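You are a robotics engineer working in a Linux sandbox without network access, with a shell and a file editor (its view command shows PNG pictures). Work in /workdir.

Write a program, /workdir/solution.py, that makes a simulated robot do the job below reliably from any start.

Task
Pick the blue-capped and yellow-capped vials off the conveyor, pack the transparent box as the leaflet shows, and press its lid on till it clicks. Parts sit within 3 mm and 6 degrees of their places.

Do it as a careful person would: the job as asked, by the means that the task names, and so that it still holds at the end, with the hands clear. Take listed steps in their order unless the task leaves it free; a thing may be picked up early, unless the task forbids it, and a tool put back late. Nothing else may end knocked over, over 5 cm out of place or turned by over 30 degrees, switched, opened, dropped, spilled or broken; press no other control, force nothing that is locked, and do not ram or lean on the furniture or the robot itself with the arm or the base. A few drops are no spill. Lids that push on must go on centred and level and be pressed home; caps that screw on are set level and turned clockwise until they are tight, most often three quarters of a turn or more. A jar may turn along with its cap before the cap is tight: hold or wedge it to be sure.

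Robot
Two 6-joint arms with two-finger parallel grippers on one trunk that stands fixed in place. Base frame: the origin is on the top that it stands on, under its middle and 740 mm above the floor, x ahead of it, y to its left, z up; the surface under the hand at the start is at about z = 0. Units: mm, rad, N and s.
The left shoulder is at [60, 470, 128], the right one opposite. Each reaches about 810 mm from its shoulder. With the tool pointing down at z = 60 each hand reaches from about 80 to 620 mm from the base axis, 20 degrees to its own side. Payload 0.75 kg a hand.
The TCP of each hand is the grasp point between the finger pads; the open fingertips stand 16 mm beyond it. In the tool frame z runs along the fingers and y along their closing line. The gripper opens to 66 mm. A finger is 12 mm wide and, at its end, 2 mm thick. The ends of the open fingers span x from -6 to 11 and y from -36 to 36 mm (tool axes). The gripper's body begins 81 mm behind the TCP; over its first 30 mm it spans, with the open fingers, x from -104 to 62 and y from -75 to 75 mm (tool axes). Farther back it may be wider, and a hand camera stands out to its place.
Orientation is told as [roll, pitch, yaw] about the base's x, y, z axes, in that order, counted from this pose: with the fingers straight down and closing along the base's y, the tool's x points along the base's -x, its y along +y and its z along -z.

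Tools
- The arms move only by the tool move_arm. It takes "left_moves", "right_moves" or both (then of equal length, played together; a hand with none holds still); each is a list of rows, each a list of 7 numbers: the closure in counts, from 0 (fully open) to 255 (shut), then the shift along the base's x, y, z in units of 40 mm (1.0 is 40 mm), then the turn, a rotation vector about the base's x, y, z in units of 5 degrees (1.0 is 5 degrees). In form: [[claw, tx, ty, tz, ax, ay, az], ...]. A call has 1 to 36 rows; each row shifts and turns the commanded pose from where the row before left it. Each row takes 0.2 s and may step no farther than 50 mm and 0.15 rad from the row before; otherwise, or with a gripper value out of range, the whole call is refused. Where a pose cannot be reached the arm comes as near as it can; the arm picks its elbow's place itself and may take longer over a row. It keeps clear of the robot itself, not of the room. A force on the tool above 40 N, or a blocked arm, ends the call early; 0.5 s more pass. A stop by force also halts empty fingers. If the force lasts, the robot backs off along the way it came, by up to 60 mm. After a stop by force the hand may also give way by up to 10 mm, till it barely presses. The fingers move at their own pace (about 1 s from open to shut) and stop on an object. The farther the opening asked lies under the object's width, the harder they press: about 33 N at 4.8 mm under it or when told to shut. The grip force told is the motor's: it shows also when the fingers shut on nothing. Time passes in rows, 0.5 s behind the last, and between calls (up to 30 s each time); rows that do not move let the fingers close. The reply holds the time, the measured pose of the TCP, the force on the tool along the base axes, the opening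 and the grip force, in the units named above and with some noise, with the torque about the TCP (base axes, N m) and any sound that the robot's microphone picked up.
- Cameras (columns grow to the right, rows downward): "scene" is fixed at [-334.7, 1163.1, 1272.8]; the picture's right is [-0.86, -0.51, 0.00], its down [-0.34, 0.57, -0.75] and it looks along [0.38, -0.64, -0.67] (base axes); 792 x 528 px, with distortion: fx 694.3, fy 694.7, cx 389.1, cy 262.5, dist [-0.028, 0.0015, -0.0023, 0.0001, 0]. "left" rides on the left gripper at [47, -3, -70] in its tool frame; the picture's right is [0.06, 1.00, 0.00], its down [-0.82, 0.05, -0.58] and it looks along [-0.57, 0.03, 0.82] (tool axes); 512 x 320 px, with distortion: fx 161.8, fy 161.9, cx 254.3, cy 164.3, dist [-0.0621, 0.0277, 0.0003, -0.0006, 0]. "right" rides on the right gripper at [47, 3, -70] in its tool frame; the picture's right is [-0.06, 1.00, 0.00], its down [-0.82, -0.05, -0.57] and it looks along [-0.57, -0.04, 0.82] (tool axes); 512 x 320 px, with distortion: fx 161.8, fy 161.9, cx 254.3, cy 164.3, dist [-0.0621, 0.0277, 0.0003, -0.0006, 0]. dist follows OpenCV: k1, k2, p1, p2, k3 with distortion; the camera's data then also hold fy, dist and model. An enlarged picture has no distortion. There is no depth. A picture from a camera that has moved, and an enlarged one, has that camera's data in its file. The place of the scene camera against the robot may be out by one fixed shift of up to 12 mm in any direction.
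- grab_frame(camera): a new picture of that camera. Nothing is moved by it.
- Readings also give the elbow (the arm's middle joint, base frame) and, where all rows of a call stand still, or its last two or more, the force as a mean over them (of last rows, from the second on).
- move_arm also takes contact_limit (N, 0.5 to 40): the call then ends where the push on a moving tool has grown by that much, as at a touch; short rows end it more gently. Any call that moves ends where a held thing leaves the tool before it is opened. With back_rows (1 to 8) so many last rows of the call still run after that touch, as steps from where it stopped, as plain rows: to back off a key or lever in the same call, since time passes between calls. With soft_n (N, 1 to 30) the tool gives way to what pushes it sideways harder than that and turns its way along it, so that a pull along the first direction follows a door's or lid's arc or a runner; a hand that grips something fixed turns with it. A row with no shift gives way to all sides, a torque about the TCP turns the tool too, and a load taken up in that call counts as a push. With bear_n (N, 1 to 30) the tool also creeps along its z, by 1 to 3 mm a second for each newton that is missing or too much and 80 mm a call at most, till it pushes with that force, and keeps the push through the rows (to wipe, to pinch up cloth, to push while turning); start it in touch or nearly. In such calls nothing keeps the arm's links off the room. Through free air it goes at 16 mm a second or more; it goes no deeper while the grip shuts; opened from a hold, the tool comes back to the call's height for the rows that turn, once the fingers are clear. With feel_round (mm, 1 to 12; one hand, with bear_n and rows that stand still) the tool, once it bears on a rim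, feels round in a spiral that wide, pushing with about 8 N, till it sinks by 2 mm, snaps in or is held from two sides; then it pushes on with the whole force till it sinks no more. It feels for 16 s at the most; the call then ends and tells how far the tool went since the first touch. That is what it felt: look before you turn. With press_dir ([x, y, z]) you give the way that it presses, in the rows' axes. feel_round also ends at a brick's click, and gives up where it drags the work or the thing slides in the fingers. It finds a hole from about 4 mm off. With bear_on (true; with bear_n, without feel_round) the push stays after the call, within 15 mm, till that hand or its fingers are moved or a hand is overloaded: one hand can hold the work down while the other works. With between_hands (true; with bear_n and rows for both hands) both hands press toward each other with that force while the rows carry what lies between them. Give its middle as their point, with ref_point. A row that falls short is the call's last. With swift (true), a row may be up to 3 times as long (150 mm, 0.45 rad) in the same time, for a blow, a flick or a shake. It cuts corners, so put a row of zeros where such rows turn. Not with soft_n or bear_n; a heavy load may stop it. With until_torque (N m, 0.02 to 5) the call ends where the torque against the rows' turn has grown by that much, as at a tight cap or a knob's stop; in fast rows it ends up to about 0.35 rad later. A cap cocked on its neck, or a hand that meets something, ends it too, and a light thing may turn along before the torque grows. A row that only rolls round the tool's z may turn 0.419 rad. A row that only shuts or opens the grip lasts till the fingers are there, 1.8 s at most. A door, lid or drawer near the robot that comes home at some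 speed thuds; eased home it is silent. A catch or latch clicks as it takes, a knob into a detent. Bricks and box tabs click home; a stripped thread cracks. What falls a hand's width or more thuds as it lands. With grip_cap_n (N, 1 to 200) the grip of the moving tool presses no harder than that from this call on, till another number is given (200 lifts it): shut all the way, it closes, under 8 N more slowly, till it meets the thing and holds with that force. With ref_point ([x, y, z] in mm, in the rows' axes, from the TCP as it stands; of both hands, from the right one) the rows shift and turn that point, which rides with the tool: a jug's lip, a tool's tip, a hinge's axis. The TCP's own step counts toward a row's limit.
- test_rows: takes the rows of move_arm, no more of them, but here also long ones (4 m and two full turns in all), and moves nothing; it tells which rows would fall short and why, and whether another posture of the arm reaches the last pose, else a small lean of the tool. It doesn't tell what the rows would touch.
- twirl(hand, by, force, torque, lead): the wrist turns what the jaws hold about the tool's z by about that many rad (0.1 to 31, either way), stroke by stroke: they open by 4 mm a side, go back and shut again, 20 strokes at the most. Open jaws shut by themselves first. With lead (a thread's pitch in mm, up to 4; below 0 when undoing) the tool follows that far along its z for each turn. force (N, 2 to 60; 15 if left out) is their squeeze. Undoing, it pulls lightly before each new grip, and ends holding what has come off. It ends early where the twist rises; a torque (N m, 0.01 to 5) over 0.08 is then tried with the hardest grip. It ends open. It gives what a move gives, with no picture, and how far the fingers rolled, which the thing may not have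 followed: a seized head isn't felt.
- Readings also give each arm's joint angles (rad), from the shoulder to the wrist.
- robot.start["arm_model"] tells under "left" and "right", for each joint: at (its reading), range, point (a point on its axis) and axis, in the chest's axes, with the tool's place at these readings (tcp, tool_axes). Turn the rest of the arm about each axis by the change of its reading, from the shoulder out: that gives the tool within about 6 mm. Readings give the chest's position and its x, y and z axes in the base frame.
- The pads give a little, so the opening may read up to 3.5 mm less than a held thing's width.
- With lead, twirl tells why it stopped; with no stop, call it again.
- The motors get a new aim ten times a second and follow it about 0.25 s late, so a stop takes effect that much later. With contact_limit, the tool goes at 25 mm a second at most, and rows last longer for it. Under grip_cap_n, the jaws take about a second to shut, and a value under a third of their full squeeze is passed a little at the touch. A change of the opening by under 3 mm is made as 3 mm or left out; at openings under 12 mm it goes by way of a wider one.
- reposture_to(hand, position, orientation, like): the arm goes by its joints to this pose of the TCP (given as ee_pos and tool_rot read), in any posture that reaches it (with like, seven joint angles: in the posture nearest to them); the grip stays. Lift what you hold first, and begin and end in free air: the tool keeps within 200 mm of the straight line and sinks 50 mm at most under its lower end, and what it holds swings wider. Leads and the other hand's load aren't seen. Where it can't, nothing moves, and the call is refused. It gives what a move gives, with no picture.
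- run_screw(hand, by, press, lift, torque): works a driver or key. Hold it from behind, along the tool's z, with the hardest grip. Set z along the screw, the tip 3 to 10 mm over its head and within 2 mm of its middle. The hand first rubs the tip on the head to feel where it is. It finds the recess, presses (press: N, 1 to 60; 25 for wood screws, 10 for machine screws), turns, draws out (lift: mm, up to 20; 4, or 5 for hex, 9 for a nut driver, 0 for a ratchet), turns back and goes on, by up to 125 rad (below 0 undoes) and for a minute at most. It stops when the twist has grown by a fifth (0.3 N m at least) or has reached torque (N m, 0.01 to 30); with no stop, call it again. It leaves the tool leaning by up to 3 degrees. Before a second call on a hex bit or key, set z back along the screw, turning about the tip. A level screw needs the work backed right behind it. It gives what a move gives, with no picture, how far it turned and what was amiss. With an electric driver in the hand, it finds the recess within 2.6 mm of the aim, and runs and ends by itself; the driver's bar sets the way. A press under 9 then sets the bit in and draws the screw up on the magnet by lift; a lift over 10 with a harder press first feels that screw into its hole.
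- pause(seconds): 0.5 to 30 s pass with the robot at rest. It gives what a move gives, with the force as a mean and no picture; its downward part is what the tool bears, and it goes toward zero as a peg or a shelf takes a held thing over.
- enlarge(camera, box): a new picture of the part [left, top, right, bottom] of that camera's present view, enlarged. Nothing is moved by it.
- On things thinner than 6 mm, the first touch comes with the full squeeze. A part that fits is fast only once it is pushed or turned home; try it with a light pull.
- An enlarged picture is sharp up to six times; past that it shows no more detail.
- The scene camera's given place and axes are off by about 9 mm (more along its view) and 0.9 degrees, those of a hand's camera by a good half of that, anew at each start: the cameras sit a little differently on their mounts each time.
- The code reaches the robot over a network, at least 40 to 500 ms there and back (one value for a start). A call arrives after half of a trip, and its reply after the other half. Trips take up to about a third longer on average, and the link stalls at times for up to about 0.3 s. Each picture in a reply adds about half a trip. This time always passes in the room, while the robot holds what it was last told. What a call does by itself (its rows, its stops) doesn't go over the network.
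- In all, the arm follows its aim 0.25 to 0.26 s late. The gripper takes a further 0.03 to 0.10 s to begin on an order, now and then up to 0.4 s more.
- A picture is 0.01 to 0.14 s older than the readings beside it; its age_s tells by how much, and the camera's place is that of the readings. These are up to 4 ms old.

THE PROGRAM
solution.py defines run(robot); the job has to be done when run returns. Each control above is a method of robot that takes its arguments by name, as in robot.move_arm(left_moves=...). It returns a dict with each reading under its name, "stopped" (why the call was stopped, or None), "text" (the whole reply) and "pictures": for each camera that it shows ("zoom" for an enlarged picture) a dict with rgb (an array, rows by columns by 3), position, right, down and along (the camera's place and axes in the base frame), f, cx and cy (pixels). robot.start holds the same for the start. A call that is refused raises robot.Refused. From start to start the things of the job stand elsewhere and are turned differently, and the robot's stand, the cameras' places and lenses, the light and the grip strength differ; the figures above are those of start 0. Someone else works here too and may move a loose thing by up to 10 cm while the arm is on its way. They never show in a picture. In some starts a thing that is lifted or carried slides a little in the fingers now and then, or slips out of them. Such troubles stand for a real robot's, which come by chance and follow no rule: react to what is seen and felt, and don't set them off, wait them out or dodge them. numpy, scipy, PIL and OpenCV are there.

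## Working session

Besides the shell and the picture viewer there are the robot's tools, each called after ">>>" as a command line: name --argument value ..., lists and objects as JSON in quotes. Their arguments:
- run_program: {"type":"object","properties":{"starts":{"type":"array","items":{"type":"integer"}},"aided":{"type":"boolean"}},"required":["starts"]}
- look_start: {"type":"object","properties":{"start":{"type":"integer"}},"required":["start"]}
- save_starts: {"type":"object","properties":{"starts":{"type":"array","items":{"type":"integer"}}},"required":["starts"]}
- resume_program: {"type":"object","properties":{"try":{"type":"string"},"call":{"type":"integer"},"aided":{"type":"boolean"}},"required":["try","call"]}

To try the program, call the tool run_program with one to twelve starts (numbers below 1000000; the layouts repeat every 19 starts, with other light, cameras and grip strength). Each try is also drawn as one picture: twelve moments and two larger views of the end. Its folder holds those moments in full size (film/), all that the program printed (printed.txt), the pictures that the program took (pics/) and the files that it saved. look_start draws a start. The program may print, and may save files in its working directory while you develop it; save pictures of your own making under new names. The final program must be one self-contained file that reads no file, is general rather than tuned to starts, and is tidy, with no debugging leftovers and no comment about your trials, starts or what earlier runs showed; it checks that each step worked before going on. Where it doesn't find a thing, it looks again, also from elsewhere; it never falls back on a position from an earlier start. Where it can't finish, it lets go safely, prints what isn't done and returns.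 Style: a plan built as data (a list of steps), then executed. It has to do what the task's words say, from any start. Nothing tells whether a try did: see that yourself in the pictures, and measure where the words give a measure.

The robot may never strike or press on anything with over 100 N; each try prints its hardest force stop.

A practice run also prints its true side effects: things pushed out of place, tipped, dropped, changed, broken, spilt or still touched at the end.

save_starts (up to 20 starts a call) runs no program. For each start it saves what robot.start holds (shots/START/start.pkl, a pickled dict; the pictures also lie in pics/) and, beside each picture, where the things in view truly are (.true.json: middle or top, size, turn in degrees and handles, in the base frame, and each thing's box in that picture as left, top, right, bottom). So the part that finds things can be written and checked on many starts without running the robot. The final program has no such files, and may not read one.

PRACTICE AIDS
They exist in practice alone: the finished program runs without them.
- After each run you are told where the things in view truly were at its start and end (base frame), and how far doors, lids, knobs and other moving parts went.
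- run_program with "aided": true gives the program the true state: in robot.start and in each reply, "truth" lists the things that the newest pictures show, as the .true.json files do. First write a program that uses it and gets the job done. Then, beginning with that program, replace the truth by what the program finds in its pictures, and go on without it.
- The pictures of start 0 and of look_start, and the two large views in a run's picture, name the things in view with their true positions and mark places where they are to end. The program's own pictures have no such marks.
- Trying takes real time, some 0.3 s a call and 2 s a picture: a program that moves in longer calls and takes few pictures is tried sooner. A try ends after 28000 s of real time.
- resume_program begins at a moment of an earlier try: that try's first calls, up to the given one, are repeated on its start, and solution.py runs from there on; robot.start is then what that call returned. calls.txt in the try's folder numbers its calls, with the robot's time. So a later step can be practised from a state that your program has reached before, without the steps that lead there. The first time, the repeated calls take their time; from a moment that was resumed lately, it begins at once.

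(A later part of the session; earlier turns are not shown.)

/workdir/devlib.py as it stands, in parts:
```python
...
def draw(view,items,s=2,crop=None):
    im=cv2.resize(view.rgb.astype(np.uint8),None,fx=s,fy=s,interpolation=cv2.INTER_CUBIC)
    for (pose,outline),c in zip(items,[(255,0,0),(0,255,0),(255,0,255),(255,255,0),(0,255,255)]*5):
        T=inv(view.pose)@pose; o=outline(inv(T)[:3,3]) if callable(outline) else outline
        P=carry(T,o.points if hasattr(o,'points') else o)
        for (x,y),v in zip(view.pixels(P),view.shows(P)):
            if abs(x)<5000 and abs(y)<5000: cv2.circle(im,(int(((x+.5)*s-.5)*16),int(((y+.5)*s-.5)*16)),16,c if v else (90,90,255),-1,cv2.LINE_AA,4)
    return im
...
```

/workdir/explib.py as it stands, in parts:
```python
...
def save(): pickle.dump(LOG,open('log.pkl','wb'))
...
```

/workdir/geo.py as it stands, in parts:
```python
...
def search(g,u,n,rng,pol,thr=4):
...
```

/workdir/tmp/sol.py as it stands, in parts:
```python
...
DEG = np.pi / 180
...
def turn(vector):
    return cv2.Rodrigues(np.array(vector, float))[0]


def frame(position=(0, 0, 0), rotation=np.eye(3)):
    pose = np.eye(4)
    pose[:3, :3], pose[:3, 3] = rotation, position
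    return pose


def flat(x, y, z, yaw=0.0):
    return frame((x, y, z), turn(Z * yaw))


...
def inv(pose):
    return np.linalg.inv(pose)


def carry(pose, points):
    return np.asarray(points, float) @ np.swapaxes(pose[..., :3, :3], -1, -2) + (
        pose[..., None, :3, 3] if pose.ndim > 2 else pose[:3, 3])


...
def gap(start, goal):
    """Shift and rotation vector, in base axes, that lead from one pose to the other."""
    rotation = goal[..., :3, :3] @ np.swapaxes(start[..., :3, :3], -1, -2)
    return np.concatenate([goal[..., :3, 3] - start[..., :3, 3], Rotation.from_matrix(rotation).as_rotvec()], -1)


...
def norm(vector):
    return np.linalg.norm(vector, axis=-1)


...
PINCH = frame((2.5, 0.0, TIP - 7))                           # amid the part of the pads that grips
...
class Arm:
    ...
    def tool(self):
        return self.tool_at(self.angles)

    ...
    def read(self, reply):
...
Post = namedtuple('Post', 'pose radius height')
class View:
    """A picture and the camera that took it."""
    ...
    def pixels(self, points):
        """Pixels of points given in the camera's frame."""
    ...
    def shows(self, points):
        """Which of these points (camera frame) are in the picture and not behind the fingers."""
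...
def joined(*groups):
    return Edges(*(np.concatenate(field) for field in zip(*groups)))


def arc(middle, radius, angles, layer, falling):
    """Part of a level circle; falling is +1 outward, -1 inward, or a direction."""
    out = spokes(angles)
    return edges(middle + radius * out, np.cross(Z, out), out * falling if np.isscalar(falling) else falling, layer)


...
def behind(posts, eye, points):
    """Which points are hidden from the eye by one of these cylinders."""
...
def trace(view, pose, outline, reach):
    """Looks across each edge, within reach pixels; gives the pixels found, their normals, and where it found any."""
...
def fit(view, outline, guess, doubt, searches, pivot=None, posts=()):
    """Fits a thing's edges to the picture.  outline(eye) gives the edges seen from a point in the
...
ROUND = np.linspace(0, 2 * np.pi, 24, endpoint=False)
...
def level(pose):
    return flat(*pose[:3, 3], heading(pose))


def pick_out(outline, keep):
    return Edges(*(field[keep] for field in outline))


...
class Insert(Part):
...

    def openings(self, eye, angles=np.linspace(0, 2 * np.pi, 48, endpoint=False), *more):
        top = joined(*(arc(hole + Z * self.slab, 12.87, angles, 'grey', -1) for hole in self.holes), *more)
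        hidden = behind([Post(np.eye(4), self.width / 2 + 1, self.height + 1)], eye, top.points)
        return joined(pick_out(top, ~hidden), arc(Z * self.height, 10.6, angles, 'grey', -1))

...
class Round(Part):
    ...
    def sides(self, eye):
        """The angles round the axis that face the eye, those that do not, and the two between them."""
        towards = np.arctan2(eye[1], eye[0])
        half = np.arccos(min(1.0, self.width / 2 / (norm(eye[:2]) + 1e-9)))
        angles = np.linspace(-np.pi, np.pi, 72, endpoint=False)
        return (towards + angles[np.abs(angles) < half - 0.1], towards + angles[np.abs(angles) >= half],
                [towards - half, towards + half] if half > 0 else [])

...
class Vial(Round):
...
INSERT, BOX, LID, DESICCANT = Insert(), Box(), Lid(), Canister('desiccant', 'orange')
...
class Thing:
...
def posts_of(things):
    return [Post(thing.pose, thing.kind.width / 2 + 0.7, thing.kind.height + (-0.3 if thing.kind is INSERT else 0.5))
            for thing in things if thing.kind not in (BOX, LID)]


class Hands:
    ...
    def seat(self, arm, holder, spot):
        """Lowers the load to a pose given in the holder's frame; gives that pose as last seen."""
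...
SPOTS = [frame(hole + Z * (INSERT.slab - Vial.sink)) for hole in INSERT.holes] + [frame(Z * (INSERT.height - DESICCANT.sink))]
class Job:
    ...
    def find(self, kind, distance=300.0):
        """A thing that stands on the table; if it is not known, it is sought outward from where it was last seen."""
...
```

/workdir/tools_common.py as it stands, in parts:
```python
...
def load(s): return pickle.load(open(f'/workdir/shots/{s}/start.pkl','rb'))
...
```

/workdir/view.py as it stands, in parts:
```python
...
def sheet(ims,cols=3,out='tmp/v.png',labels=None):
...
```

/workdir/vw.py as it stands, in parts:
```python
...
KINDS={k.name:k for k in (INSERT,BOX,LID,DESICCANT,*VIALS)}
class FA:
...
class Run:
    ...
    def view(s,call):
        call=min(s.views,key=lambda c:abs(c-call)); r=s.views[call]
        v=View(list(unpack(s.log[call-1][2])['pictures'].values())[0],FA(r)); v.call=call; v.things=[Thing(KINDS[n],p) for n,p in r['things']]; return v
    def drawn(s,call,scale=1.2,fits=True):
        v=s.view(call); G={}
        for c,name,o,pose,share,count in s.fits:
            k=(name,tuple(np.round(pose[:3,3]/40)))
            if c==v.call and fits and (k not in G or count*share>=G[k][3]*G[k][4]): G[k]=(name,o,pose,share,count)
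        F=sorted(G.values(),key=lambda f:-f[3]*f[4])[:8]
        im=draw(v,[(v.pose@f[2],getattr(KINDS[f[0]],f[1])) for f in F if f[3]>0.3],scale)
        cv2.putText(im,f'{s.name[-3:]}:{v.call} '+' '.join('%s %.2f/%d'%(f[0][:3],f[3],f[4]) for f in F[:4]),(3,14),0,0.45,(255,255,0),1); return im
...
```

```bash
cd /workdir && cat > t42.py <<'E'
import re,glob,sys,numpy as np
np.set_printoptions(precision=2,suppress=True,linewidth=200)
num=r'-?\d+\.?\d*'
A={'pre':[],'enter':[],'bottom':[],'final':[]}
for d in sorted(glob.glob(f'/workdir/runs/{sys.argv[1]}*')):
    L=open(d+'/log.txt').read().split('\n'); B={k:[] for k in A}
    for i,l in enumerate(L):
        if ' grasp ' in l:
            side=l.split()[2]; kind=l.split()[3]; seat=np.array([float(x) for x in re.findall(num,l.split('->')[1])[:3]])
            u=seat[:2]-[60,470 if side=='left' else -470]; u/=np.linalg.norm(u); w=np.array([-u[1],u[0]])*(1 if side=='left' else -1); hist=[]
        if 'nudge miss' in l:
            v=np.array([float(x) for x in re.findall(num,l.split('miss')[1])]); hist.append(np.r_[v[:2]@u,v[:2]@w,v[2]])
        if 'sinks True' in l and 'capped' in kind:
            z=[float(x) for x in re.findall(num,l.split('off')[1])][2]
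            if z>5: B['enter'].append(hist[-1]); B['pre'].append(hist[-2])
            else: B['bottom'].append(hist[-1])
    print(d[-3:],*(f'{k} {np.mean(v,0)} +- {np.std(v,0)}' for k,v in B.items() if v))
E
python t42.py 023
```

```text
112 pre [-0.31  0.12 -0.07] +- [0.44 0.54 1.64] enter [0.55 0.46 0.93] +- [0.51 0.94 1.04] bottom [0.56 0.39 0.65] +- [0.59 0.7  0.79]
113 pre [ 0.09 -0.01  0.29] +- [0.57 0.54 0.77] enter [-0.01  0.41  1.01] +- [0.61 0.47 0.94] bottom [-0.08  0.37  0.49] +- [0.6  0.55 0.75]
114 pre [-0.09 -0.48 -0.36] +- [0.5  0.66 1.05] enter [0.18 0.2  0.77] +- [0.55 0.77 1.23] bottom [0.29 0.14 0.84] +- [0.63 0.6  0.64]
115 pre [0.01 0.06 0.07] +- [0.52 0.34 0.5 ] enter [-0.32  0.53  0.34] +- [0.48 0.55 0.97] bottom [-0.31  0.52  0.26] +- [0.56 0.53 0.77]
116 pre [-0.01 -0.09 -0.3 ] +- [0.77 0.36 0.68] enter [0.3  0.19 0.82] +- [0.77 0.5  1.37] bottom [0.07 0.34 0.69] +- [0.62 0.49 0.91]
117 pre [-0.2   0.19 -0.29] +- [0.71 0.5  0.83] enter [0.29 0.25 0.9 ] +- [0.59 0.65 1.06] bottom [0.14 0.33 0.95] +- [0.63 0.55 0.57]
118 pre [ 0.22 -0.12 -0.42] +- [0.57 0.56 0.6 ] enter [-0.05  0.12  1.01] +- [0.42 0.78 1.08] bottom [-0.09  0.07  0.79] +- [0.44 0.7  0.54]
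119 pre [ 0.1  -0.17  0.15] +- [0.59 0.32 0.56] enter [0.09 0.37 1.08] +- [0.71 0.54 0.37] bottom [0.07 0.42 0.8 ] +- [0.68 0.5  0.45]
120 pre [-0.27  0.07 -0.27] +- [0.62 0.32 0.79] enter [-0.05  0.05  0.65] +- [0.46 0.43 0.8 ] bottom [-0.16  0.1   0.38] +- [0.67 0.44 0.7 ]
121 pre [-0.33  0.06 -0.44] +- [0.92 0.51 0.9 ] enter [-0.    0.25  0.66] +- [0.71 0.64 1.1 ] bottom [-0.01  0.18  0.54] +- [0.76 0.55 0.97]
122 pre [ 0.06 -0.2   0.09] +- [0.59 0.78 0.84] enter [0.19 0.19 1.23] +- [0.8  0.68 1.47] bottom [0.33 0.21 0.9 ] +- [0.86 0.83 0.79]
123 pre [-0.14 -0.18 -0.4 ] +- [0.57 0.38 0.91] enter [0.5  0.03 0.64] +- [0.59 0.72 0.98] bottom [ 0.5  -0.1   0.77] +- [0.64 0.62 0.58]
```

View /workdir/start0/pics/000_scene.png

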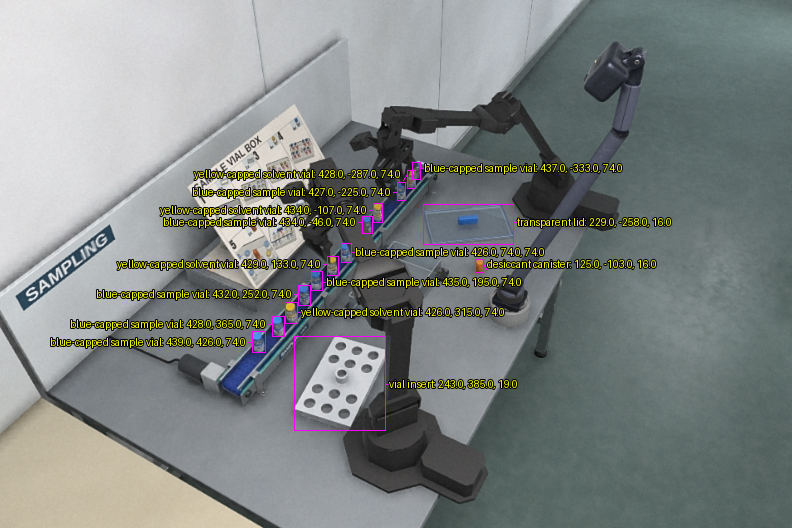

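```bash
cd /workdir && ls start0 start0/pics; python - <<'E'
import json,glob
for f in sorted(glob.glob('/workdir/shots/0/pics/*scene.true.json')):
    d=json.load(open(f)); print({k:(v if k!='things' else len(v)) for k,v in d.items()})
    print([t for t in d['things'] if 'box' in t['name']])
E
```

```text
start0:
pics

start0/pics:
000_left.json
000_left.png
000_right.json
000_right.png
000_scene.json
000_scene.png
{'time_s': 0.0, 'things': 16}
[]
```

```bash
cd /workdir && cat > t43.py <<'E'
from vw import *
import re
num=r'-?\d+\.?\d*'
rows=[]
for d in sorted(glob.glob(f'/workdir/runs/{sys.argv[1]}*')):
    R=Run(d.split('/')[-1]); L=open(d+'/log.txt').read().split('\n')
    fits={}
    for c,name,o,pose,share,count in R.fits: fits.setdefault((c,name,o),[]).append((pose,share,count))
    for i,l in enumerate(L):
        c=int(l[1:l.find(']')]) if l else 0
        if ' grasp ' in l: kind=' '.join(l.split('[')[1].split()[3:]); side=l.split()[2]
        if 'holder' in l and 'kept' not in l: A=c
        if 'sinks True' in l and 'capped' in kind and [float(x) for x in re.findall(num,l.split('off')[1])][2]<5:
            vA=R.view(A); vB=R.view(c); hA=vA.pose@fits[(A,'insert','openings')][-1][0]
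            load=vB.arm.tool@vB.arm.load.pose
            loadA=vB.arm.tool@inv(vA.arm.tool)@vA.pose@max(fits[(A,kind,'outline')],key=lambda f:f[1]*f[2])[0]
            posts=posts_of([Thing(KINDS[kind],load),*vB.things])
            f=fit(vB,INSERT.openings,hA,(1.5,1.5,1,0.3,0.3,0.7),[4,3,2,2],flat(*load[:2,3],4),posts)
            if f.share<0.55 or f.count<15: continue
            hole=min(SPOTS[:12],key=lambda s:norm((hA@s-load)[:3,3]))
            T=vB.arm.tool; yaw=np.arctan2(-T[0,1],T[1,1]); Q=turn(-Z*yaw)
            pB=(f.pose@hole)[:3,3]; pA=(hA@hole)[:3,3]
            foot=lambda P:carry(P,Z*7)
            rows.append((int(d[-3:]),side=='left',yaw,np.arccos(-T[2,2]),*(Q@(foot(loadA)-pB))[:2],*(Q@(pB-pA)),*(Q@(foot(loadA)-pA))[:2],f.share,f.count))
rows=np.array(rows); np.save('tmp/bias.npy',rows)
print('run side n | yaw lean | vial-hole after | hole moved | vial - hole before')
for r in np.unique(rows[:,0]):
    for s in (0,1):
        m=rows[(rows[:,0]==r)&(rows[:,1]==s)]
        if len(m): print(int(r),s,len(m),(m[:,2:4].mean(0)/DEG).round(),m[:,4:6].mean(0),m[:,6:9].mean(0),m[:,9:11].mean(0))
print(rows[:,4:].mean(0),rows[:,4:].std(0))
im=np.full((400,1200,3),255,np.uint8)
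for k,(a,b) in enumerate(((4,5),(6,7),(9,10))):
    for j in (0,1,2): cv2.circle(im,(200+400*k,200),70*j+1,(200,200,200),1)
    for r in rows: cv2.circle(im,(int(200+400*k+70*r[a]),int(200-70*r[b])),3,(255,0,0) if r[1] else (0,0,255),-1)
sheet([im],1)
E
python t43.py 023
```

```text
run side n | yaw lean | vial-hole after | hole moved | vial - hole before
112 0 2 [82. 28.] [2.27 0.42] [-1.87 -0.05  0.01] [0.41 0.37]
112 1 6 [-31.  13.] [1.29 0.33] [-0.46 -0.07 -0.02] [0.83 0.25]
113 0 5 [35. 10.] [ 0.82 -0.48] [-0.68  0.05  0.08] [ 0.13 -0.43]
113 1 5 [-73.  11.] [ 1.3  -0.01] [-0.97  0.11  0.  ] [0.33 0.1 ]
114 0 2 [75.  9.] [1.23 0.07] [-0.55  0.    0.12] [0.68 0.07]
114 1 3 [-35.  13.] [1.28 0.07] [-0.7   0.26  0.04] [0.58 0.33]
115 0 2 [30.  6.] [ 1.02 -0.22] [-0.5  -0.24  0.01] [ 0.51 -0.45]
115 1 4 [-41.   7.] [1.09 0.27] [-1.11  0.09 -0.  ] [-0.02  0.37]
116 0 4 [38. 11.] [ 0.97 -0.49] [-0.69 -0.11  0.01] [ 0.28 -0.6 ]
116 1 4 [-87.  20.] [ 1.32 -0.16] [-1.11  0.16 -0.03] [ 0.21 -0.01]
117 0 4 [44. 11.] [ 0.94 -0.27] [-0.6  -0.13  0.11] [ 0.34 -0.4 ]
117 1 4 [-50.  13.] [0.98 0.45] [-0.4   0.33 -0.06] [0.58 0.79]
118 0 4 [42.  9.] [ 1.15 -0.12] [-0.91 -0.4   0.1 ] [ 0.24 -0.52]
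118 1 3 [-60.  13.] [ 0.77 -0.07] [-1.   -0.48  0.02] [-0.23 -0.54]
119 0 5 [51. 12.] [ 1.21 -0.24] [-0.81 -0.28  0.1 ] [ 0.4  -0.52]
119 1 5 [-54.  12.] [1.06 0.28] [-0.57  0.26  0.25] [0.49 0.54]
120 0 3 [60. 10.] [0.68 0.09] [-1.2  -0.11  0.29] [-0.52 -0.02]
120 1 5 [-84.  11.] [ 0.86 -0.01] [-0.81 -0.19  0.05] [ 0.05 -0.2 ]
121 0 3 [49.  9.] [1.04 0.39] [-1.08 -0.04  0.02] [-0.04  0.35]
121 1 5 [-57.   7.] [ 1.03 -0.06] [-0.87  0.07 -0.1 ] [0.16 0.01]
122 0 5 [54. 11.] [ 0.75 -0.07] [-0.54 -0.37  0.19] [ 0.21 -0.44]
122 1 5 [-51.   8.] [1.15 0.08] [-0.23 -0.03 -0.02] [0.92 0.05]
123 0 3 [30.  8.] [ 1.27 -0.1 ] [-0.55 -0.05  0.01] [ 0.72 -0.14]
123 1 6 [-60.   9.] [ 0.86 -0.03] [-0.14 -0.14 -0.13] [ 0.73 -0.18]
[ 1.07 -0.   -0.72 -0.05  0.04  0.35 -0.06  0.79 70.54] [ 0.44  0.53  0.56  0.36  0.21  0.63  0.65  0.12 42.72]
```

View /workdir/tmp/v.png

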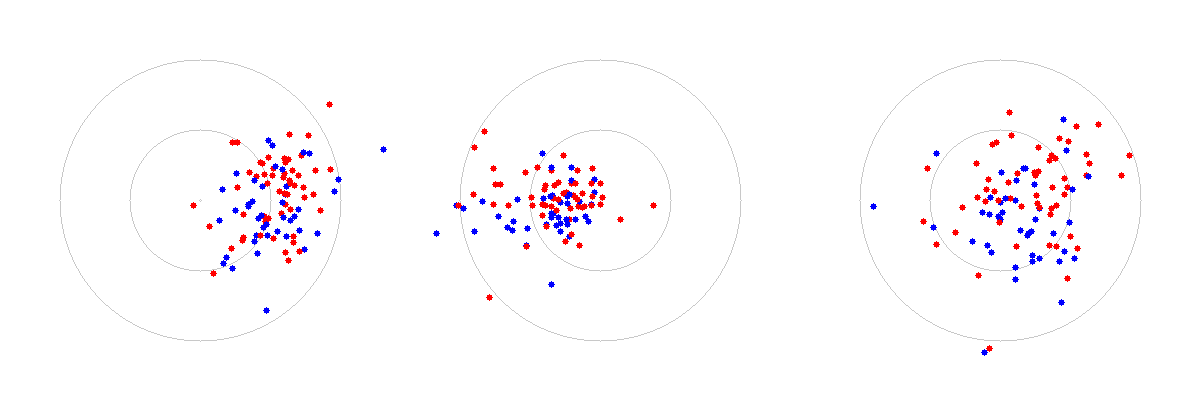

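```bash
cd /workdir && cat > t44.py <<'E'
from vw import *
import re
num=r'-?\d+\.?\d*'
S=[]
for d in sorted(glob.glob(f'/workdir/runs/{sys.argv[1]}*')):
    R=Run(d.split('/')[-1]); L=open(d+'/log.txt').read().split('\n'); state=0
    for i,l in enumerate(L):
        c=int(l[1:l.find(']')]) if l else 0
        if ' grasp ' in l: kind=' '.join(l.split('[')[1].split()[3:]); state=1
        if state==1 and ' measured [' in l: A=c; state=2
        if state==2 and 'load at' in l:
            state=0
            if 'capped' in kind:
                vA=R.view(A); vB=R.view(c)
                pa=vA.pose@[f for f in R.fits if f[0]==A][-1][3]
                S.append((R.name,kind,[(v.rgb.astype(np.uint8),v.focal,v.centre,v.dist,R.views[v.call]) for v in (vA,vB)],pa))
pickle.dump(S,open('tmp/vials.pkl','wb')); print(len(S))
E
python t44.py 023; cat > t45.py <<'E'
from vw import *
S=pickle.load(open('tmp/vials.pkl','rb'))
def mk(t):
    rgb,f,c,dist,r=t
    return View(dict(rgb=rgb,f=f[0],fy=f[1],cx=c[0],cy=c[1],dist=dist,position=[0,0,0],right=X,down=Y,along=Z),FA(r))
if __name__=='__main__':
    ims=[]
    for k in (0,5,16,30,44,57,70,100):
        n,kind,vs,pa=S[k]; v=mk(vs[1]); K=KINDS[kind]; g=v.arm.tool@v.arm.load.pose
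        f=fit(v,K.outline,g,(3,3,3,0.01,0.01,0.01),[4,3,2,2],g)
        im=draw(v,[(f.pose,K.outline),(f.pose,joined(arc(Z*1,12,ROUND,'grey',1)))],3); ims.append(im[230:770,580:960])
    sheet(ims,4)
E
python t45.py
```

```text
144
```

View /workdir/tmp/v.png

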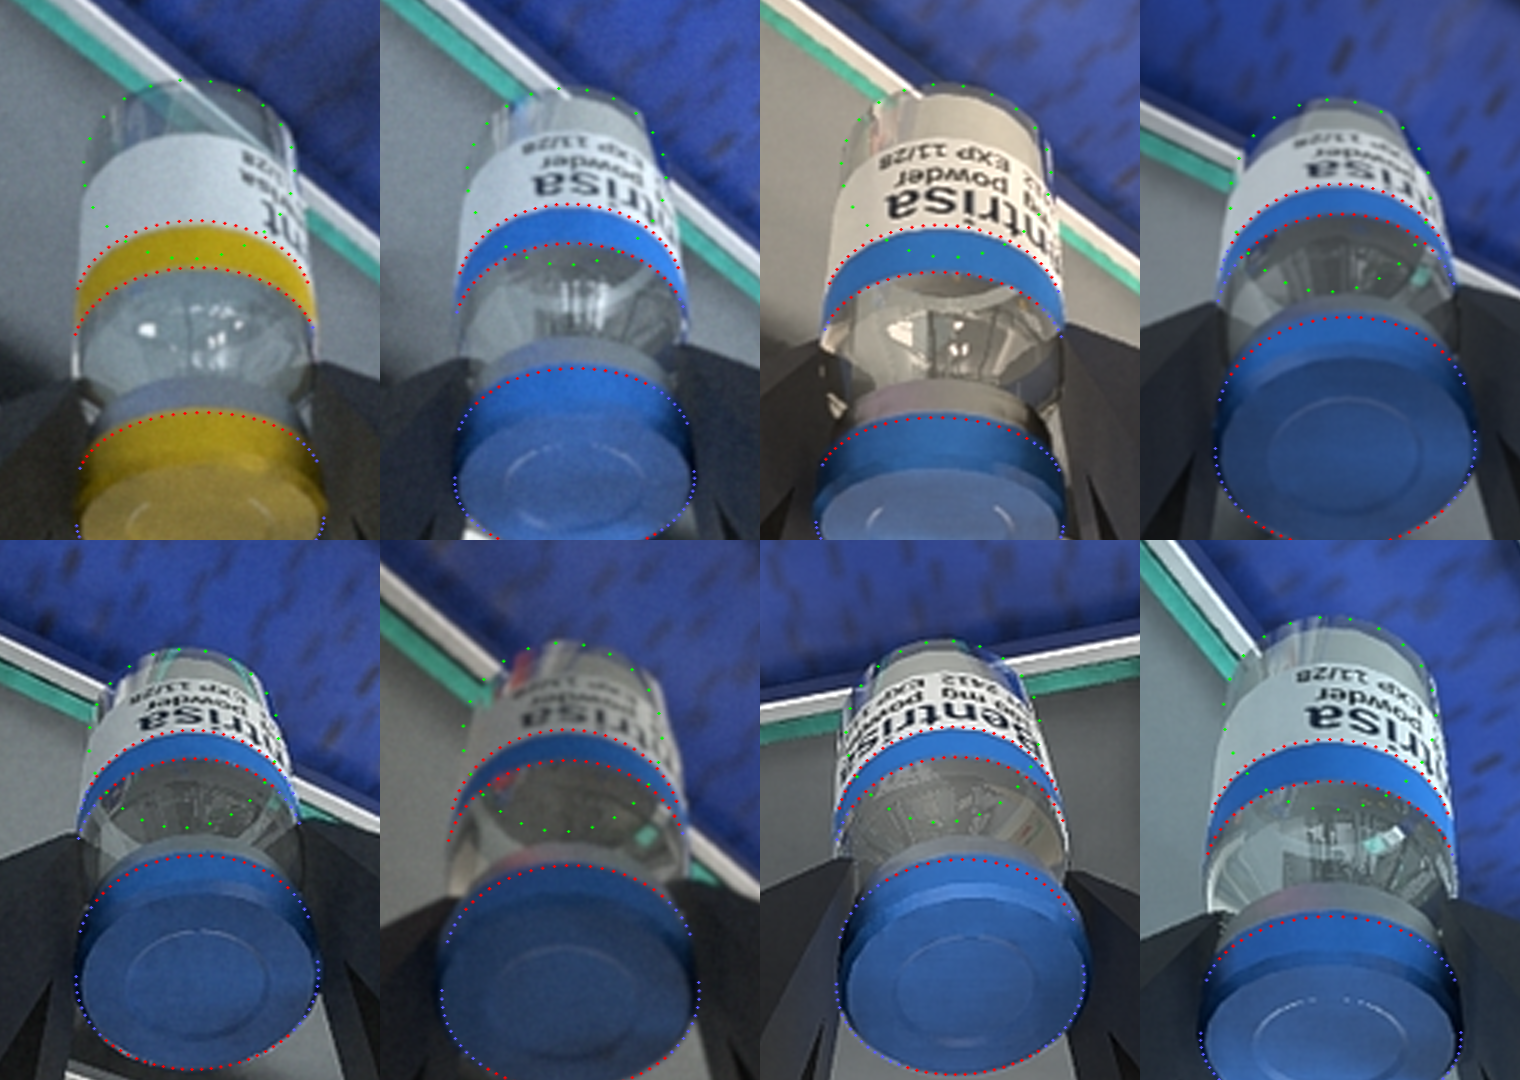

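```bash
cd /workdir && cat > t46.py <<'E'
from t45 import *
data=[]
def tagged(K,eye,p):
    near,far,_=K.sides(eye)
    gs=[arc(Z*p[0],p[1],far,K.layer,1),arc(Z*p[2],p[3],near,K.layer,1),arc(Z*p[4],p[6],near,K.layer,Z),arc(Z*p[5],p[6],near,K.layer,-Z)]
    return joined(*gs),np.concatenate([np.full(len(g.points),i) for i,g in enumerate(gs)])
p0=np.array(Vial.shape); V=[]
for n,kind,vs,pa in S:
    K=KINDS[kind]
    for j in (0,1):
        v=mk(vs[j]); g=level(pa) if j==0 else v.arm.tool@v.arm.load.pose
        f=fit(v,K.outline,g,(3,3,3,0.01,0.01,0.01),[4,3,2,2],g)
        T=inv(v.pose)@f.pose; eye=inv(T)[:3,3]; o,tag=tagged(K,eye,p0)
        keep=v.shows(carry(T,o.points))&~((tag>1)&behind([Post(frame(Z*39),12.6,9)],eye,o.points))
        o=pick_out(o,keep); tag=tag[keep]; px,ac,found=trace(v,T,o,2.5)
        out=o.points*[1,1,0]; out/=norm(out)[:,None]
        m=np.sum((v.pixels(carry(T,o.points))-px)*ac,1); ok=found&(np.abs(m)<1.5)
        def J(d): return (np.sum((v.pixels(carry(T,o.points+d*1e-3))-px)*ac,1)-m)*1e3
        Jt=np.stack([J(e) for e in np.eye(3)],1); Jz,Jr=J(Z),J(out)
        Js=np.stack([Jz*(tag==0),Jr*(tag==0),Jz*(tag==1),Jr*(tag==1),Jz*(tag==2),Jz*(tag==3),Jr*(tag>1)],1)
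        V.append((kind,j,m[ok],Jt[ok],Js[ok],tag[ok],(f.pose-g)[2,3]+ (g[2,3]-50 if j==0 else 0)))
for name,sel in (('all',lambda k,j:True),('blue',lambda k,j:'blue' in k),('yellow',lambda k,j:'yel' in k),('pre',lambda k,j:j==0),('hand',lambda k,j:j==1)):
    A=[];b=[];tg=[]
    for kind,j,m,Jt,Js,tag,dz in V:
        if sel(kind,j) and len(m)>25:
            P=np.eye(len(m))-Jt@np.linalg.pinv(Jt); A.append(P@Js); b.append(-P@m); tg.append(tag)
    A=np.vstack(A); b=np.concatenate(b); tg=np.concatenate(tg); free=[1,2,3,4,5]
    w=np.ones(len(b))
    for _ in range(5):
        x=np.linalg.lstsq(np.vstack([A[:,free]*w[:,None],np.eye(5)*0.5]),np.r_[b*w,np.zeros(5)],rcond=None)[0]; r=A[:,free]@x-b; w=1/np.sqrt(1+(r/0.3)**2)
    p=p0.copy(); p[free]+=x; print(name,p,'rms %.3f -> %.3f'%(b.std(),r.std()),[round(b[tg==t].mean(),2) for t in range(4)])
print('height of pre-pick fits',np.mean([v[6] for v in V if v[1]==0]),'in hand',np.mean([v[6] for v in V if v[1]==1]))
E
python t46.py
```

```text
all [47.6  11.38 43.39 11.34 28.25 22.89 12.15] rms 0.637 -> 0.285 [np.float64(0.29), np.float64(0.9), np.float64(0.09), np.float64(-0.55)]
blue [47.6  11.41 43.39 11.38 28.19 22.77 12.15] rms 0.638 -> 0.287 [np.float64(0.29), np.float64(0.95), np.float64(0.13), np.float64(-0.52)]
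yellow [47.6  11.34 43.39 11.26 28.37 23.15 12.15] rms 0.636 -> 0.256 [np.float64(0.29), np.float64(0.81), np.float64(0.01), np.float64(-0.62)]
pre [47.6  11.39 43.38 11.31 28.38 22.99 12.15] rms 0.597 -> 0.308 [np.float64(0.27), np.float64(0.81), np.float64(0.31), np.float64(-0.49)]
hand [47.6  10.73 42.83 11.36 27.64 22.29 12.15] rms 0.679 -> 0.210 [np.float64(0.33), np.float64(1.06), np.float64(-0.15), np.float64(-0.62)]
height of pre-pick fits -0.25922442967532233 in hand -0.1080128199959799
```

```bash
cd /workdir && cat > t47.py <<'E'
from t45 import *
for shape in (Vial.shape,(47.6,11.38,43.39,11.34,28.25,22.89,12.15),(47.6,11.35,43.4,11.35,28.2,22.9,12.1),(47.6,11.25,43.4,11.25,28.2,22.9,12.0),(47.6,11.45,43.4,11.45,28.2,22.9,12.25)):
    Vial.shape=shape; out=[]
    for n,kind,vs,pa in S:
        K=KINDS[kind]; v=mk(vs[0]); a=fit(v,K.outline,level(pa),K.doubt,[4,3,2,2],level(pa))
        v=mk(vs[1]); g=v.arm.tool@v.arm.load.pose; pinch=v.arm.tool@PINCH
        f=fit(v,K.outline,g,(3,1.5,3,1.5,4,4),[4,3,2,2],pinch)
        T=v.arm.tool; Q=turn(-Z*np.arctan2(-T[0,1],T[1,1]))
        d=gap(g,f.pose); out.append([('blue' in kind),*(Q@d[:3]),*(Q@d[3:]/DEG)[:2],f.share,*(Q@gap(pa,a.pose)[:3]),a.pose[2,3],a.share])
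    out=np.array(out); print(shape)
    for s in (1,0): m=out[out[:,0]==s,1:]; print('   ',np.median(m,0),'+-',1.48*np.median(np.abs(m-np.median(m,0)),0))
E
python t47.py
```

```text
(47.6, 11.05, 43.4, 11.15, 28.0, 22.0, 12.15)
    [ 0.84  0.24  0.11  0.03 -1.82  1.    0.   -0.    0.01 50.28  0.91] +- [0.39 0.35 0.34 0.28 0.21 0.   0.01 0.01 0.03 0.4  0.04]
    [ 0.89  0.24 -0.1   0.   -1.69  1.    0.    0.    0.01 50.27  0.93] +- [0.35 0.26 0.25 0.21 0.21 0.   0.01 0.   0.01 0.32 0.03]
(47.6, 11.38, 43.39, 11.34, 28.25, 22.89, 12.15)
    [-0.22  0.23 -0.26  0.01 -0.13  0.99 -0.22  0.01 -1.18 49.05  0.93] +- [0.46 0.31 0.6  0.27 0.15 0.02 0.12 0.05 0.22 0.37 0.04]
    [-0.13  0.22 -0.41 -0.01 -0.01  1.   -0.19 -0.01 -1.32 48.98  0.94] +- [0.35 0.23 0.33 0.16 0.19 0.   0.07 0.03 0.14 0.41 0.02]
(47.6, 11.35, 43.4, 11.35, 28.2, 22.9, 12.1)
    [-0.39  0.22 -0.15  0.01 -0.02  0.99 -0.38  0.02 -1.01 49.23  0.93] +- [0.47 0.31 0.59 0.28 0.15 0.02 0.14 0.05 0.23 0.37 0.03]
    [-0.29  0.22 -0.31 -0.02  0.1   1.   -0.35 -0.02 -1.16 49.15  0.94] +- [0.36 0.23 0.32 0.16 0.19 0.   0.06 0.03 0.14 0.42 0.02]
(47.6, 11.25, 43.4, 11.25, 28.2, 22.9, 12.0)
    [-0.6   0.23  0.2   0.01 -0.18  1.   -0.7   0.   -0.33 49.9   0.93] +- [0.46 0.31 0.5  0.26 0.15 0.01 0.17 0.06 0.2  0.36 0.04]
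    [-0.5   0.2   0.04 -0.02 -0.06  1.   -0.67 -0.03 -0.48 49.82  0.94] +- [0.37 0.22 0.31 0.15 0.2  0.   0.07 0.05 0.12 0.36 0.02]
(47.6, 11.45, 43.4, 11.45, 28.2, 22.9, 12.25)
    [-0.02  0.23 -0.59 -0.    0.01  0.99  0.05  0.02 -1.78 48.48  0.93] +- [0.44 0.32 0.66 0.28 0.15 0.02 0.11 0.04 0.28 0.36 0.03]
    [ 0.09  0.23 -0.72 -0.02  0.14  1.    0.09 -0.   -1.89 48.36  0.94] +- [0.38 0.25 0.35 0.17 0.2  0.   0.08 0.04 0.19 0.41 0.02]
```

```bash
cd /workdir && cat > slides.py <<'E'
import re,glob,sys,numpy as np
num=r'-?\d+\.?\d*'; n=0
for d in sorted(sum((glob.glob(f'/workdir/runs/{a}*') for a in sys.argv[1:]),[])):
    try: L=open(d+'/log.txt').read().split('\n')
    except OSError: continue
    for l in L:
        if ' grasp ' in l:
            kind=l.split()[3]; m=re.search(r'lean (\S+) z (\S+)',l); lean,z=float(m[1]),float(m[2]); seq=[]; n+=1
        if 'load at' in l and seq is not None:
            v=np.array([float(x) for x in re.findall(num,l.split('x,y')[1])]); seq.append(v)
            if len(seq)==1 and (abs(v[3]+lean)>3.5 or v[2]-(z-9*np.cos(lean*np.pi/180)-2.5*np.sin(lean*np.pi/180))>3): print(d[-12:],l[:6],kind,'first',v[:6],lean,z)
            if len(seq)>1 and (abs(v[2]-seq[-2][2])>0.8 or abs(v[3]-seq[-2][3])>1.5 or abs(v[0]-seq[-2][0])>0.8): print(d[-12:],l[:6],kind,len(seq),seq[-2][:6],v[:6])
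        if 'nudge miss' in l and seq and len(seq)>=2: seq=None
        if 'slipped' in l or 'no longer' in l and 'TROUBLE' in l: print(d[-12:],l[:90])
print(n)
E
python slides.py 022 023 | cut -c1-160
```

```text
022_start100 [381]  blue-capped 2 [-4.00e-02  4.60e-01  4.15e+01 -8.20e+00  6.00e-01  1.00e+00] [ 0.14  0.31 42.6  -8.6   0.7   0.87]
022_start101 [45]   insert 2 [-0.5  -0.31 28.9  -5.2  -0.    0.99] [-1.59 -0.07 28.8  -5.3   0.1   0.99]
022_start101 [162]  yellow-capped 2 [ 0.23  0.15 35.7  -8.2   0.1   0.92] [-0.2  -0.22 36.7  -8.8   0.1   0.82]
022_start101 [185]  yellow-capped 2 [-0.46 -0.12 35.3  -7.9   0.2   1.  ] [-8.10e-01  2.00e-02  3.66e+01 -8.30e+00  2.00e-01  1.00e+00]
022_start101 [211]  blue-capped 2 [ -0.43  -0.14  41.7  -17.7   -0.     1.  ] [ -1.2   -0.07  42.9  -17.9   -0.2    0.98]
022_start101 [338]  blue-capped 2 [ 0.21  0.15 36.   -8.1  -0.2   0.99] [ 0.33  0.22 38.5  -8.4   0.1   0.95]
022_start101 [361]  blue-capped 2 [ 0.95  0.05 43.1  -8.1  -0.4   0.93] [ 7.70e-01  3.00e-02  4.42e+01 -8.50e+00 -5.00e-01  9.80e-01]
022_start102 [139]  yellow-capped 2 [-0.3   2.93 36.5  -8.6   0.6   0.99] [-2.71  3.9  37.1  -8.7   0.7   1.  ]
022_start102 [173]  yellow-capped 2 [ 0.73 -0.17 37.1  -8.3   0.1   1.  ] [ 0.69  0.54 38.2  -8.7   0.1   0.96]
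022_start102 [197]  yellow-capped 2 [ 0.48  1.26 37.2  -8.5   1.7   1.  ] [-1.71  3.44 38.1  -8.6   2.    1.  ]
022_start102 [223]  blue-capped 2 [ 1.24  3.11 42.   -8.9   2.    1.  ] [-0.63  3.51 42.4  -9.1   2.6   0.99]
022_start102 [245]  blue-capped 2 [-3.00e-02  2.49e+00  3.55e+01 -8.20e+00  3.00e-01  1.00e+00] [-2.86  3.61 35.9  -8.4   0.3   1.  ]
022_start102 [304]  blue-capped 2 [ 1.93  1.89 42.4  -8.1   1.4   0.97] [-4.06  0.18 42.9  -8.    2.1   0.9 ]
022_start102 [348]  blue-capped 2 [ 2.14  2.69 36.2  -8.4   0.8   1.  ] [-3.47  0.7  37.6  -8.7   1.    0.98]
022_start102 [453]  desiccant 2 [ 3.41  1.09 31.5  -9.4  -0.2   1.  ] [ 0.75  3.37 32.1  -9.4  -0.3   0.92]
022_start102 [499]  lid 2 [-0.06  0.29 19.4  -0.3   0.1   0.98] [-3.76  1.97 19.4  -0.5  -1.4   0.81]
022_start103 [122]  yellow-capped 2 [ 0.34  0.51 37.2  -8.2  -0.2   1.  ] [ 0.33  0.09 38.1  -8.6  -0.1   1.  ]
022_start103 [336]  blue-capped 2 [ 1.32  0.39 42.2  -8.    0.6   0.98] [ 1.00e+00 -2.00e-02  4.33e+01 -8.50e+00  6.00e-01  9.90e-01]
022_start103 [418]  blue-capped 2 [ 0.72  0.49 35.7  -3.3  -0.4   0.92] [ 0.94  0.37 37.8  -3.2  -0.3   0.9 ]
022_start104 [199]  blue-capped 2 [  3.52   0.08  33.8  -13.4   -0.     1.  ] [  3.33   0.16  35.4  -13.5   -0.1    0.88]
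022_start104 [321]  blue-capped 2 [-1.50e-01 -1.00e-02  4.16e+01 -3.20e+00 -4.00e-01  9.90e-01] [ 1.26e+00  1.00e-02  3.90e+01 -2.00e+00 -7.00e-01  8.50e-01]
022_start105 [224]  blue-capped 2 [  1.24   0.28  35.8  -22.8    0.2    1.  ] [  1.81   0.07  36.7  -22.8    0.1    0.88]
022_start105 [420] TROUBLE the desiccant is no longer where it was
022_start105 [437]  desiccant 2 [  0.49   0.24  31.2  -10.2    0.     1.  ] [  0.83   0.36  32.   -10.6    0.1    0.86]
022_start105 [464]  desiccant 2 [-0.17 -0.08 30.7  -5.5  -0.    1.  ] [-0.16  0.48 31.5  -5.8  -0.    0.85]
022_start106 [393]  blue-capped 2 [ 0.83  0.15 42.   -3.5  -0.2   0.8 ] [ 1.72 -0.23 39.7  -2.6  -0.5   0.64]
022_start107 [330]  blue-capped 2 [ 0.88  0.26 41.4  -8.1  -0.1   0.99] [ 0.7   0.39 42.2  -8.4  -0.3   0.92]
022_start107 [354]  blue-capped 2 [ 1.43  0.17 36.9  -8.6  -0.2   1.  ] [ 1.31  0.15 37.7  -8.8  -0.2   0.98]
022_start108 [152]  yellow-capped 2 [-0.84 -0.06 35.8  -8.3  -0.    1.  ] [-2.27  0.56 36.4  -8.2   0.1   1.  ]
022_start108 [252]  blue-capped 2 [ -0.82  -0.04  37.3  -12.9   -0.1    1.  ] [ -1.15  -0.3   38.2  -13.    -0.1    1.  ]
022_start108 [341]  blue-capped 2 [-0.36  0.07 41.   -8.6  -1.1   0.81] [-0.48 -0.1  42.2  -9.   -1.1   0.8 ]
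022_start108 [415]  desiccant 2 [  1.69   0.38  29.4  -34.    -0.     1.  ] [  2.54   0.05  30.3  -33.7   -0.1    0.91]
022_start108 [503]  lid 2 [ -0.14   0.12  22.1  -24.8   -0.3    0.92] [  0.79   0.23  22.2  -24.9    0.2    0.94]
022_start109 [198]  blue-capped 2 [ -0.     0.28  36.2  -13.3   -0.3    1.  ] [  0.05   0.3   37.6  -13.9   -0.4    1.  ]
022_start109 [287]  blue-capped 2 [-2.00e-02  4.60e-01  4.23e+01 -8.10e+00  1.90e+00  9.90e-01] [-0.69  0.27 43.7  -8.6   2.    1.  ]
022_start109 [422]  desiccant 2 [  1.1    0.39  30.2  -19.9   -0.1    0.98] [  2.04  -0.26  30.2  -19.6   -0.1    1.  ]
022_start109 [441] TROUBLE the desiccant is no longer where it was
022_start109 [450] TROUBLE the desiccant is no longer where it was
022_start110 [51]   insert 2 [ 0.37 -0.32 28.7   0.1   0.    0.87] [ 1.26  0.22 29.2   0.1  -0.1   0.95]
022_start110 [158]  yellow-capped 2 [ 1.11e+00  3.00e-02  3.72e+01 -8.10e+00 -0.00e+00  9.90e-01] [ 1.14e+00  2.00e-02  3.84e+01 -8.80e+00  1.00e-01  9.90e-01]
022_start110 [181]  yellow-capped 2 [ 2.26  0.41 35.9  -8.8  -0.1   0.92] [ 2.28  0.31 36.8  -9.1  -0.1   0.92]
022_start110 [320]  blue-capped 2 [ 2.16  0.42 37.1  -8.4  -0.2   0.99] [ 1.67  0.08 38.1  -8.8  -0.1   0.98]
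022_start110 [343]  blue-capped 2 [ 1.22  0.28 41.7  -2.8   0.1   0.94] [ 1.58  0.22 43.1  -3.3   0.4   0.98]
022_start111 [101]  yellow-capped 2 [ -0.68   0.24  37.4  -13.6   -0.     1.  ] [ -0.59   0.29  38.5  -13.9   -0.     1.  ]
022_start111 [125]  yellow-capped 2 [ 0.07  0.18 36.2  -8.3   0.    1.  ] [ 0.33 -0.19 37.2  -8.8   0.    1.  ]
022_start111 [289]  blue-capped 2 [  0.89   0.21  35.9  -32.7   -0.4    0.87] [  1.27  -0.07  36.8  -32.7   -0.3    0.91]
022_start111 [369]  blue-capped 2 [ -0.06  -0.39  37.6  -18.1    0.1    0.97] [ -0.05  -0.21  39.4  -18.3   -0.1    0.97]
022_start111 [403]  blue-capped 2 [  0.26   0.12  41.   -13.2    0.1    0.99] [  0.33  -0.16  42.   -13.5    0.1    0.97]
022_start111 [481]  blue-capped 2 [  1.21   0.33  42.6  -13.3   -2.1    0.83] [  0.93   0.18  43.6  -13.6   -2.1    0.99]
022_start111 [547]  blue-capped 2 [ -1.19   0.28  36.6  -13.5   -0.2    0.94] [ -1.1   -0.2   37.7  -13.7   -0.2    0.94]
022_start111 [626]  blue-capped 2 [ 0.42  0.17 36.4  -8.7  -0.2   0.93] [ 0.26  0.25 37.3  -8.8  -0.2   0.92]
022_start111 [652]  blue-capped 2 [ 1.54e+00 -1.00e-02  4.20e+01 -8.10e+00  7.00e-01  9.90e-01] [ 1.63 -0.   43.1  -8.8   0.9   0.81]
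023_start119 [393] TROUBLE the desiccant is no longer where it was
023_start121 [290]  blue-capped 2 [ 1.84 -0.06 37.   -3.8  -0.3   0.97] [ 1.78e+00 -1.00e-02  3.80e+01 -3.60e+00 -2.00e-01  1.00e+00]
023_start122 [174]  yellow-capped 2 [-0.57  0.55 34.8  -8.5   0.2   1.  ] [-0.59  0.61 35.7  -8.3   0.2   1.  ]
023_start122 [280]  blue-capped 2 [ 0.39  0.48 43.   -3.6   0.3   1.  ] [ 1.61  0.51 42.9  -3.3   0.4   0.93]
023_start123 [227]  blue-capped 2 [  1.44  -0.08  37.7  -13.6   -0.2    1.  ] [  0.43  -0.05  41.   -11.3    0.     0.97]
023_start123 [397] TROUBLE the desiccant is no longer where it was
377
```

```bash
cd /workdir && for r in 119 123; do awk '/STEP 16/{f=1} f' runs/023_start$r/log.txt | head -9 | cut -c1-130; done; python - <<'E'
from vw import *
A,B=Run('023_119'),Run('023_123')
sheet([A.drawn(390,1),A.drawn(393,1),A.drawn(398,1),B.drawn(393,1),B.drawn(397,1),B.drawn(402,1)],3)
E
```

```text
[386] STEP 16 put the desiccant into the middle of the insert
[390] found desiccant [117.93 -61.77   0.  ] 0
[390] grasp right desiccant [117.93 -61.77   0.  ] -> [276.5  -24.84  22.  ] cost 1.7 lean 10 z 41.4
[393]   measured None
[393]   ! pick the desiccant is no longer where it was
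[393] TROUBLE the desiccant is no longer where it was
[395] STEP 16 put the desiccant into the middle of the insert
[397] found desiccant [  94.28 -120.92    0.  ] 0
[397] grasp right desiccant [  94.28 -120.92    0.  ] -> [276.5  -24.84  22.  ] cost 1.7 lean 10 z 41.4
[386] STEP 16 put the desiccant into the middle of the insert
[393] found desiccant [137.85  92.51   0.  ] 0
[393] grasp left desiccant [137.85  92.51   0.  ] -> [272.12  76.57  22.  ] cost 1.7 lean 10 z 41.4
[397]   measured None
[397]   ! pick the desiccant is no longer where it was
[397] TROUBLE the desiccant is no longer where it was
[399] STEP 16 put the desiccant into the middle of the insert
[401] found desiccant [155.11 166.15   0.  ] -0
[401] grasp left desiccant [155.11 166.15   0.  ] -> [272.12  76.57  22.  ] cost 1.7 lean 10 z 41.4
```

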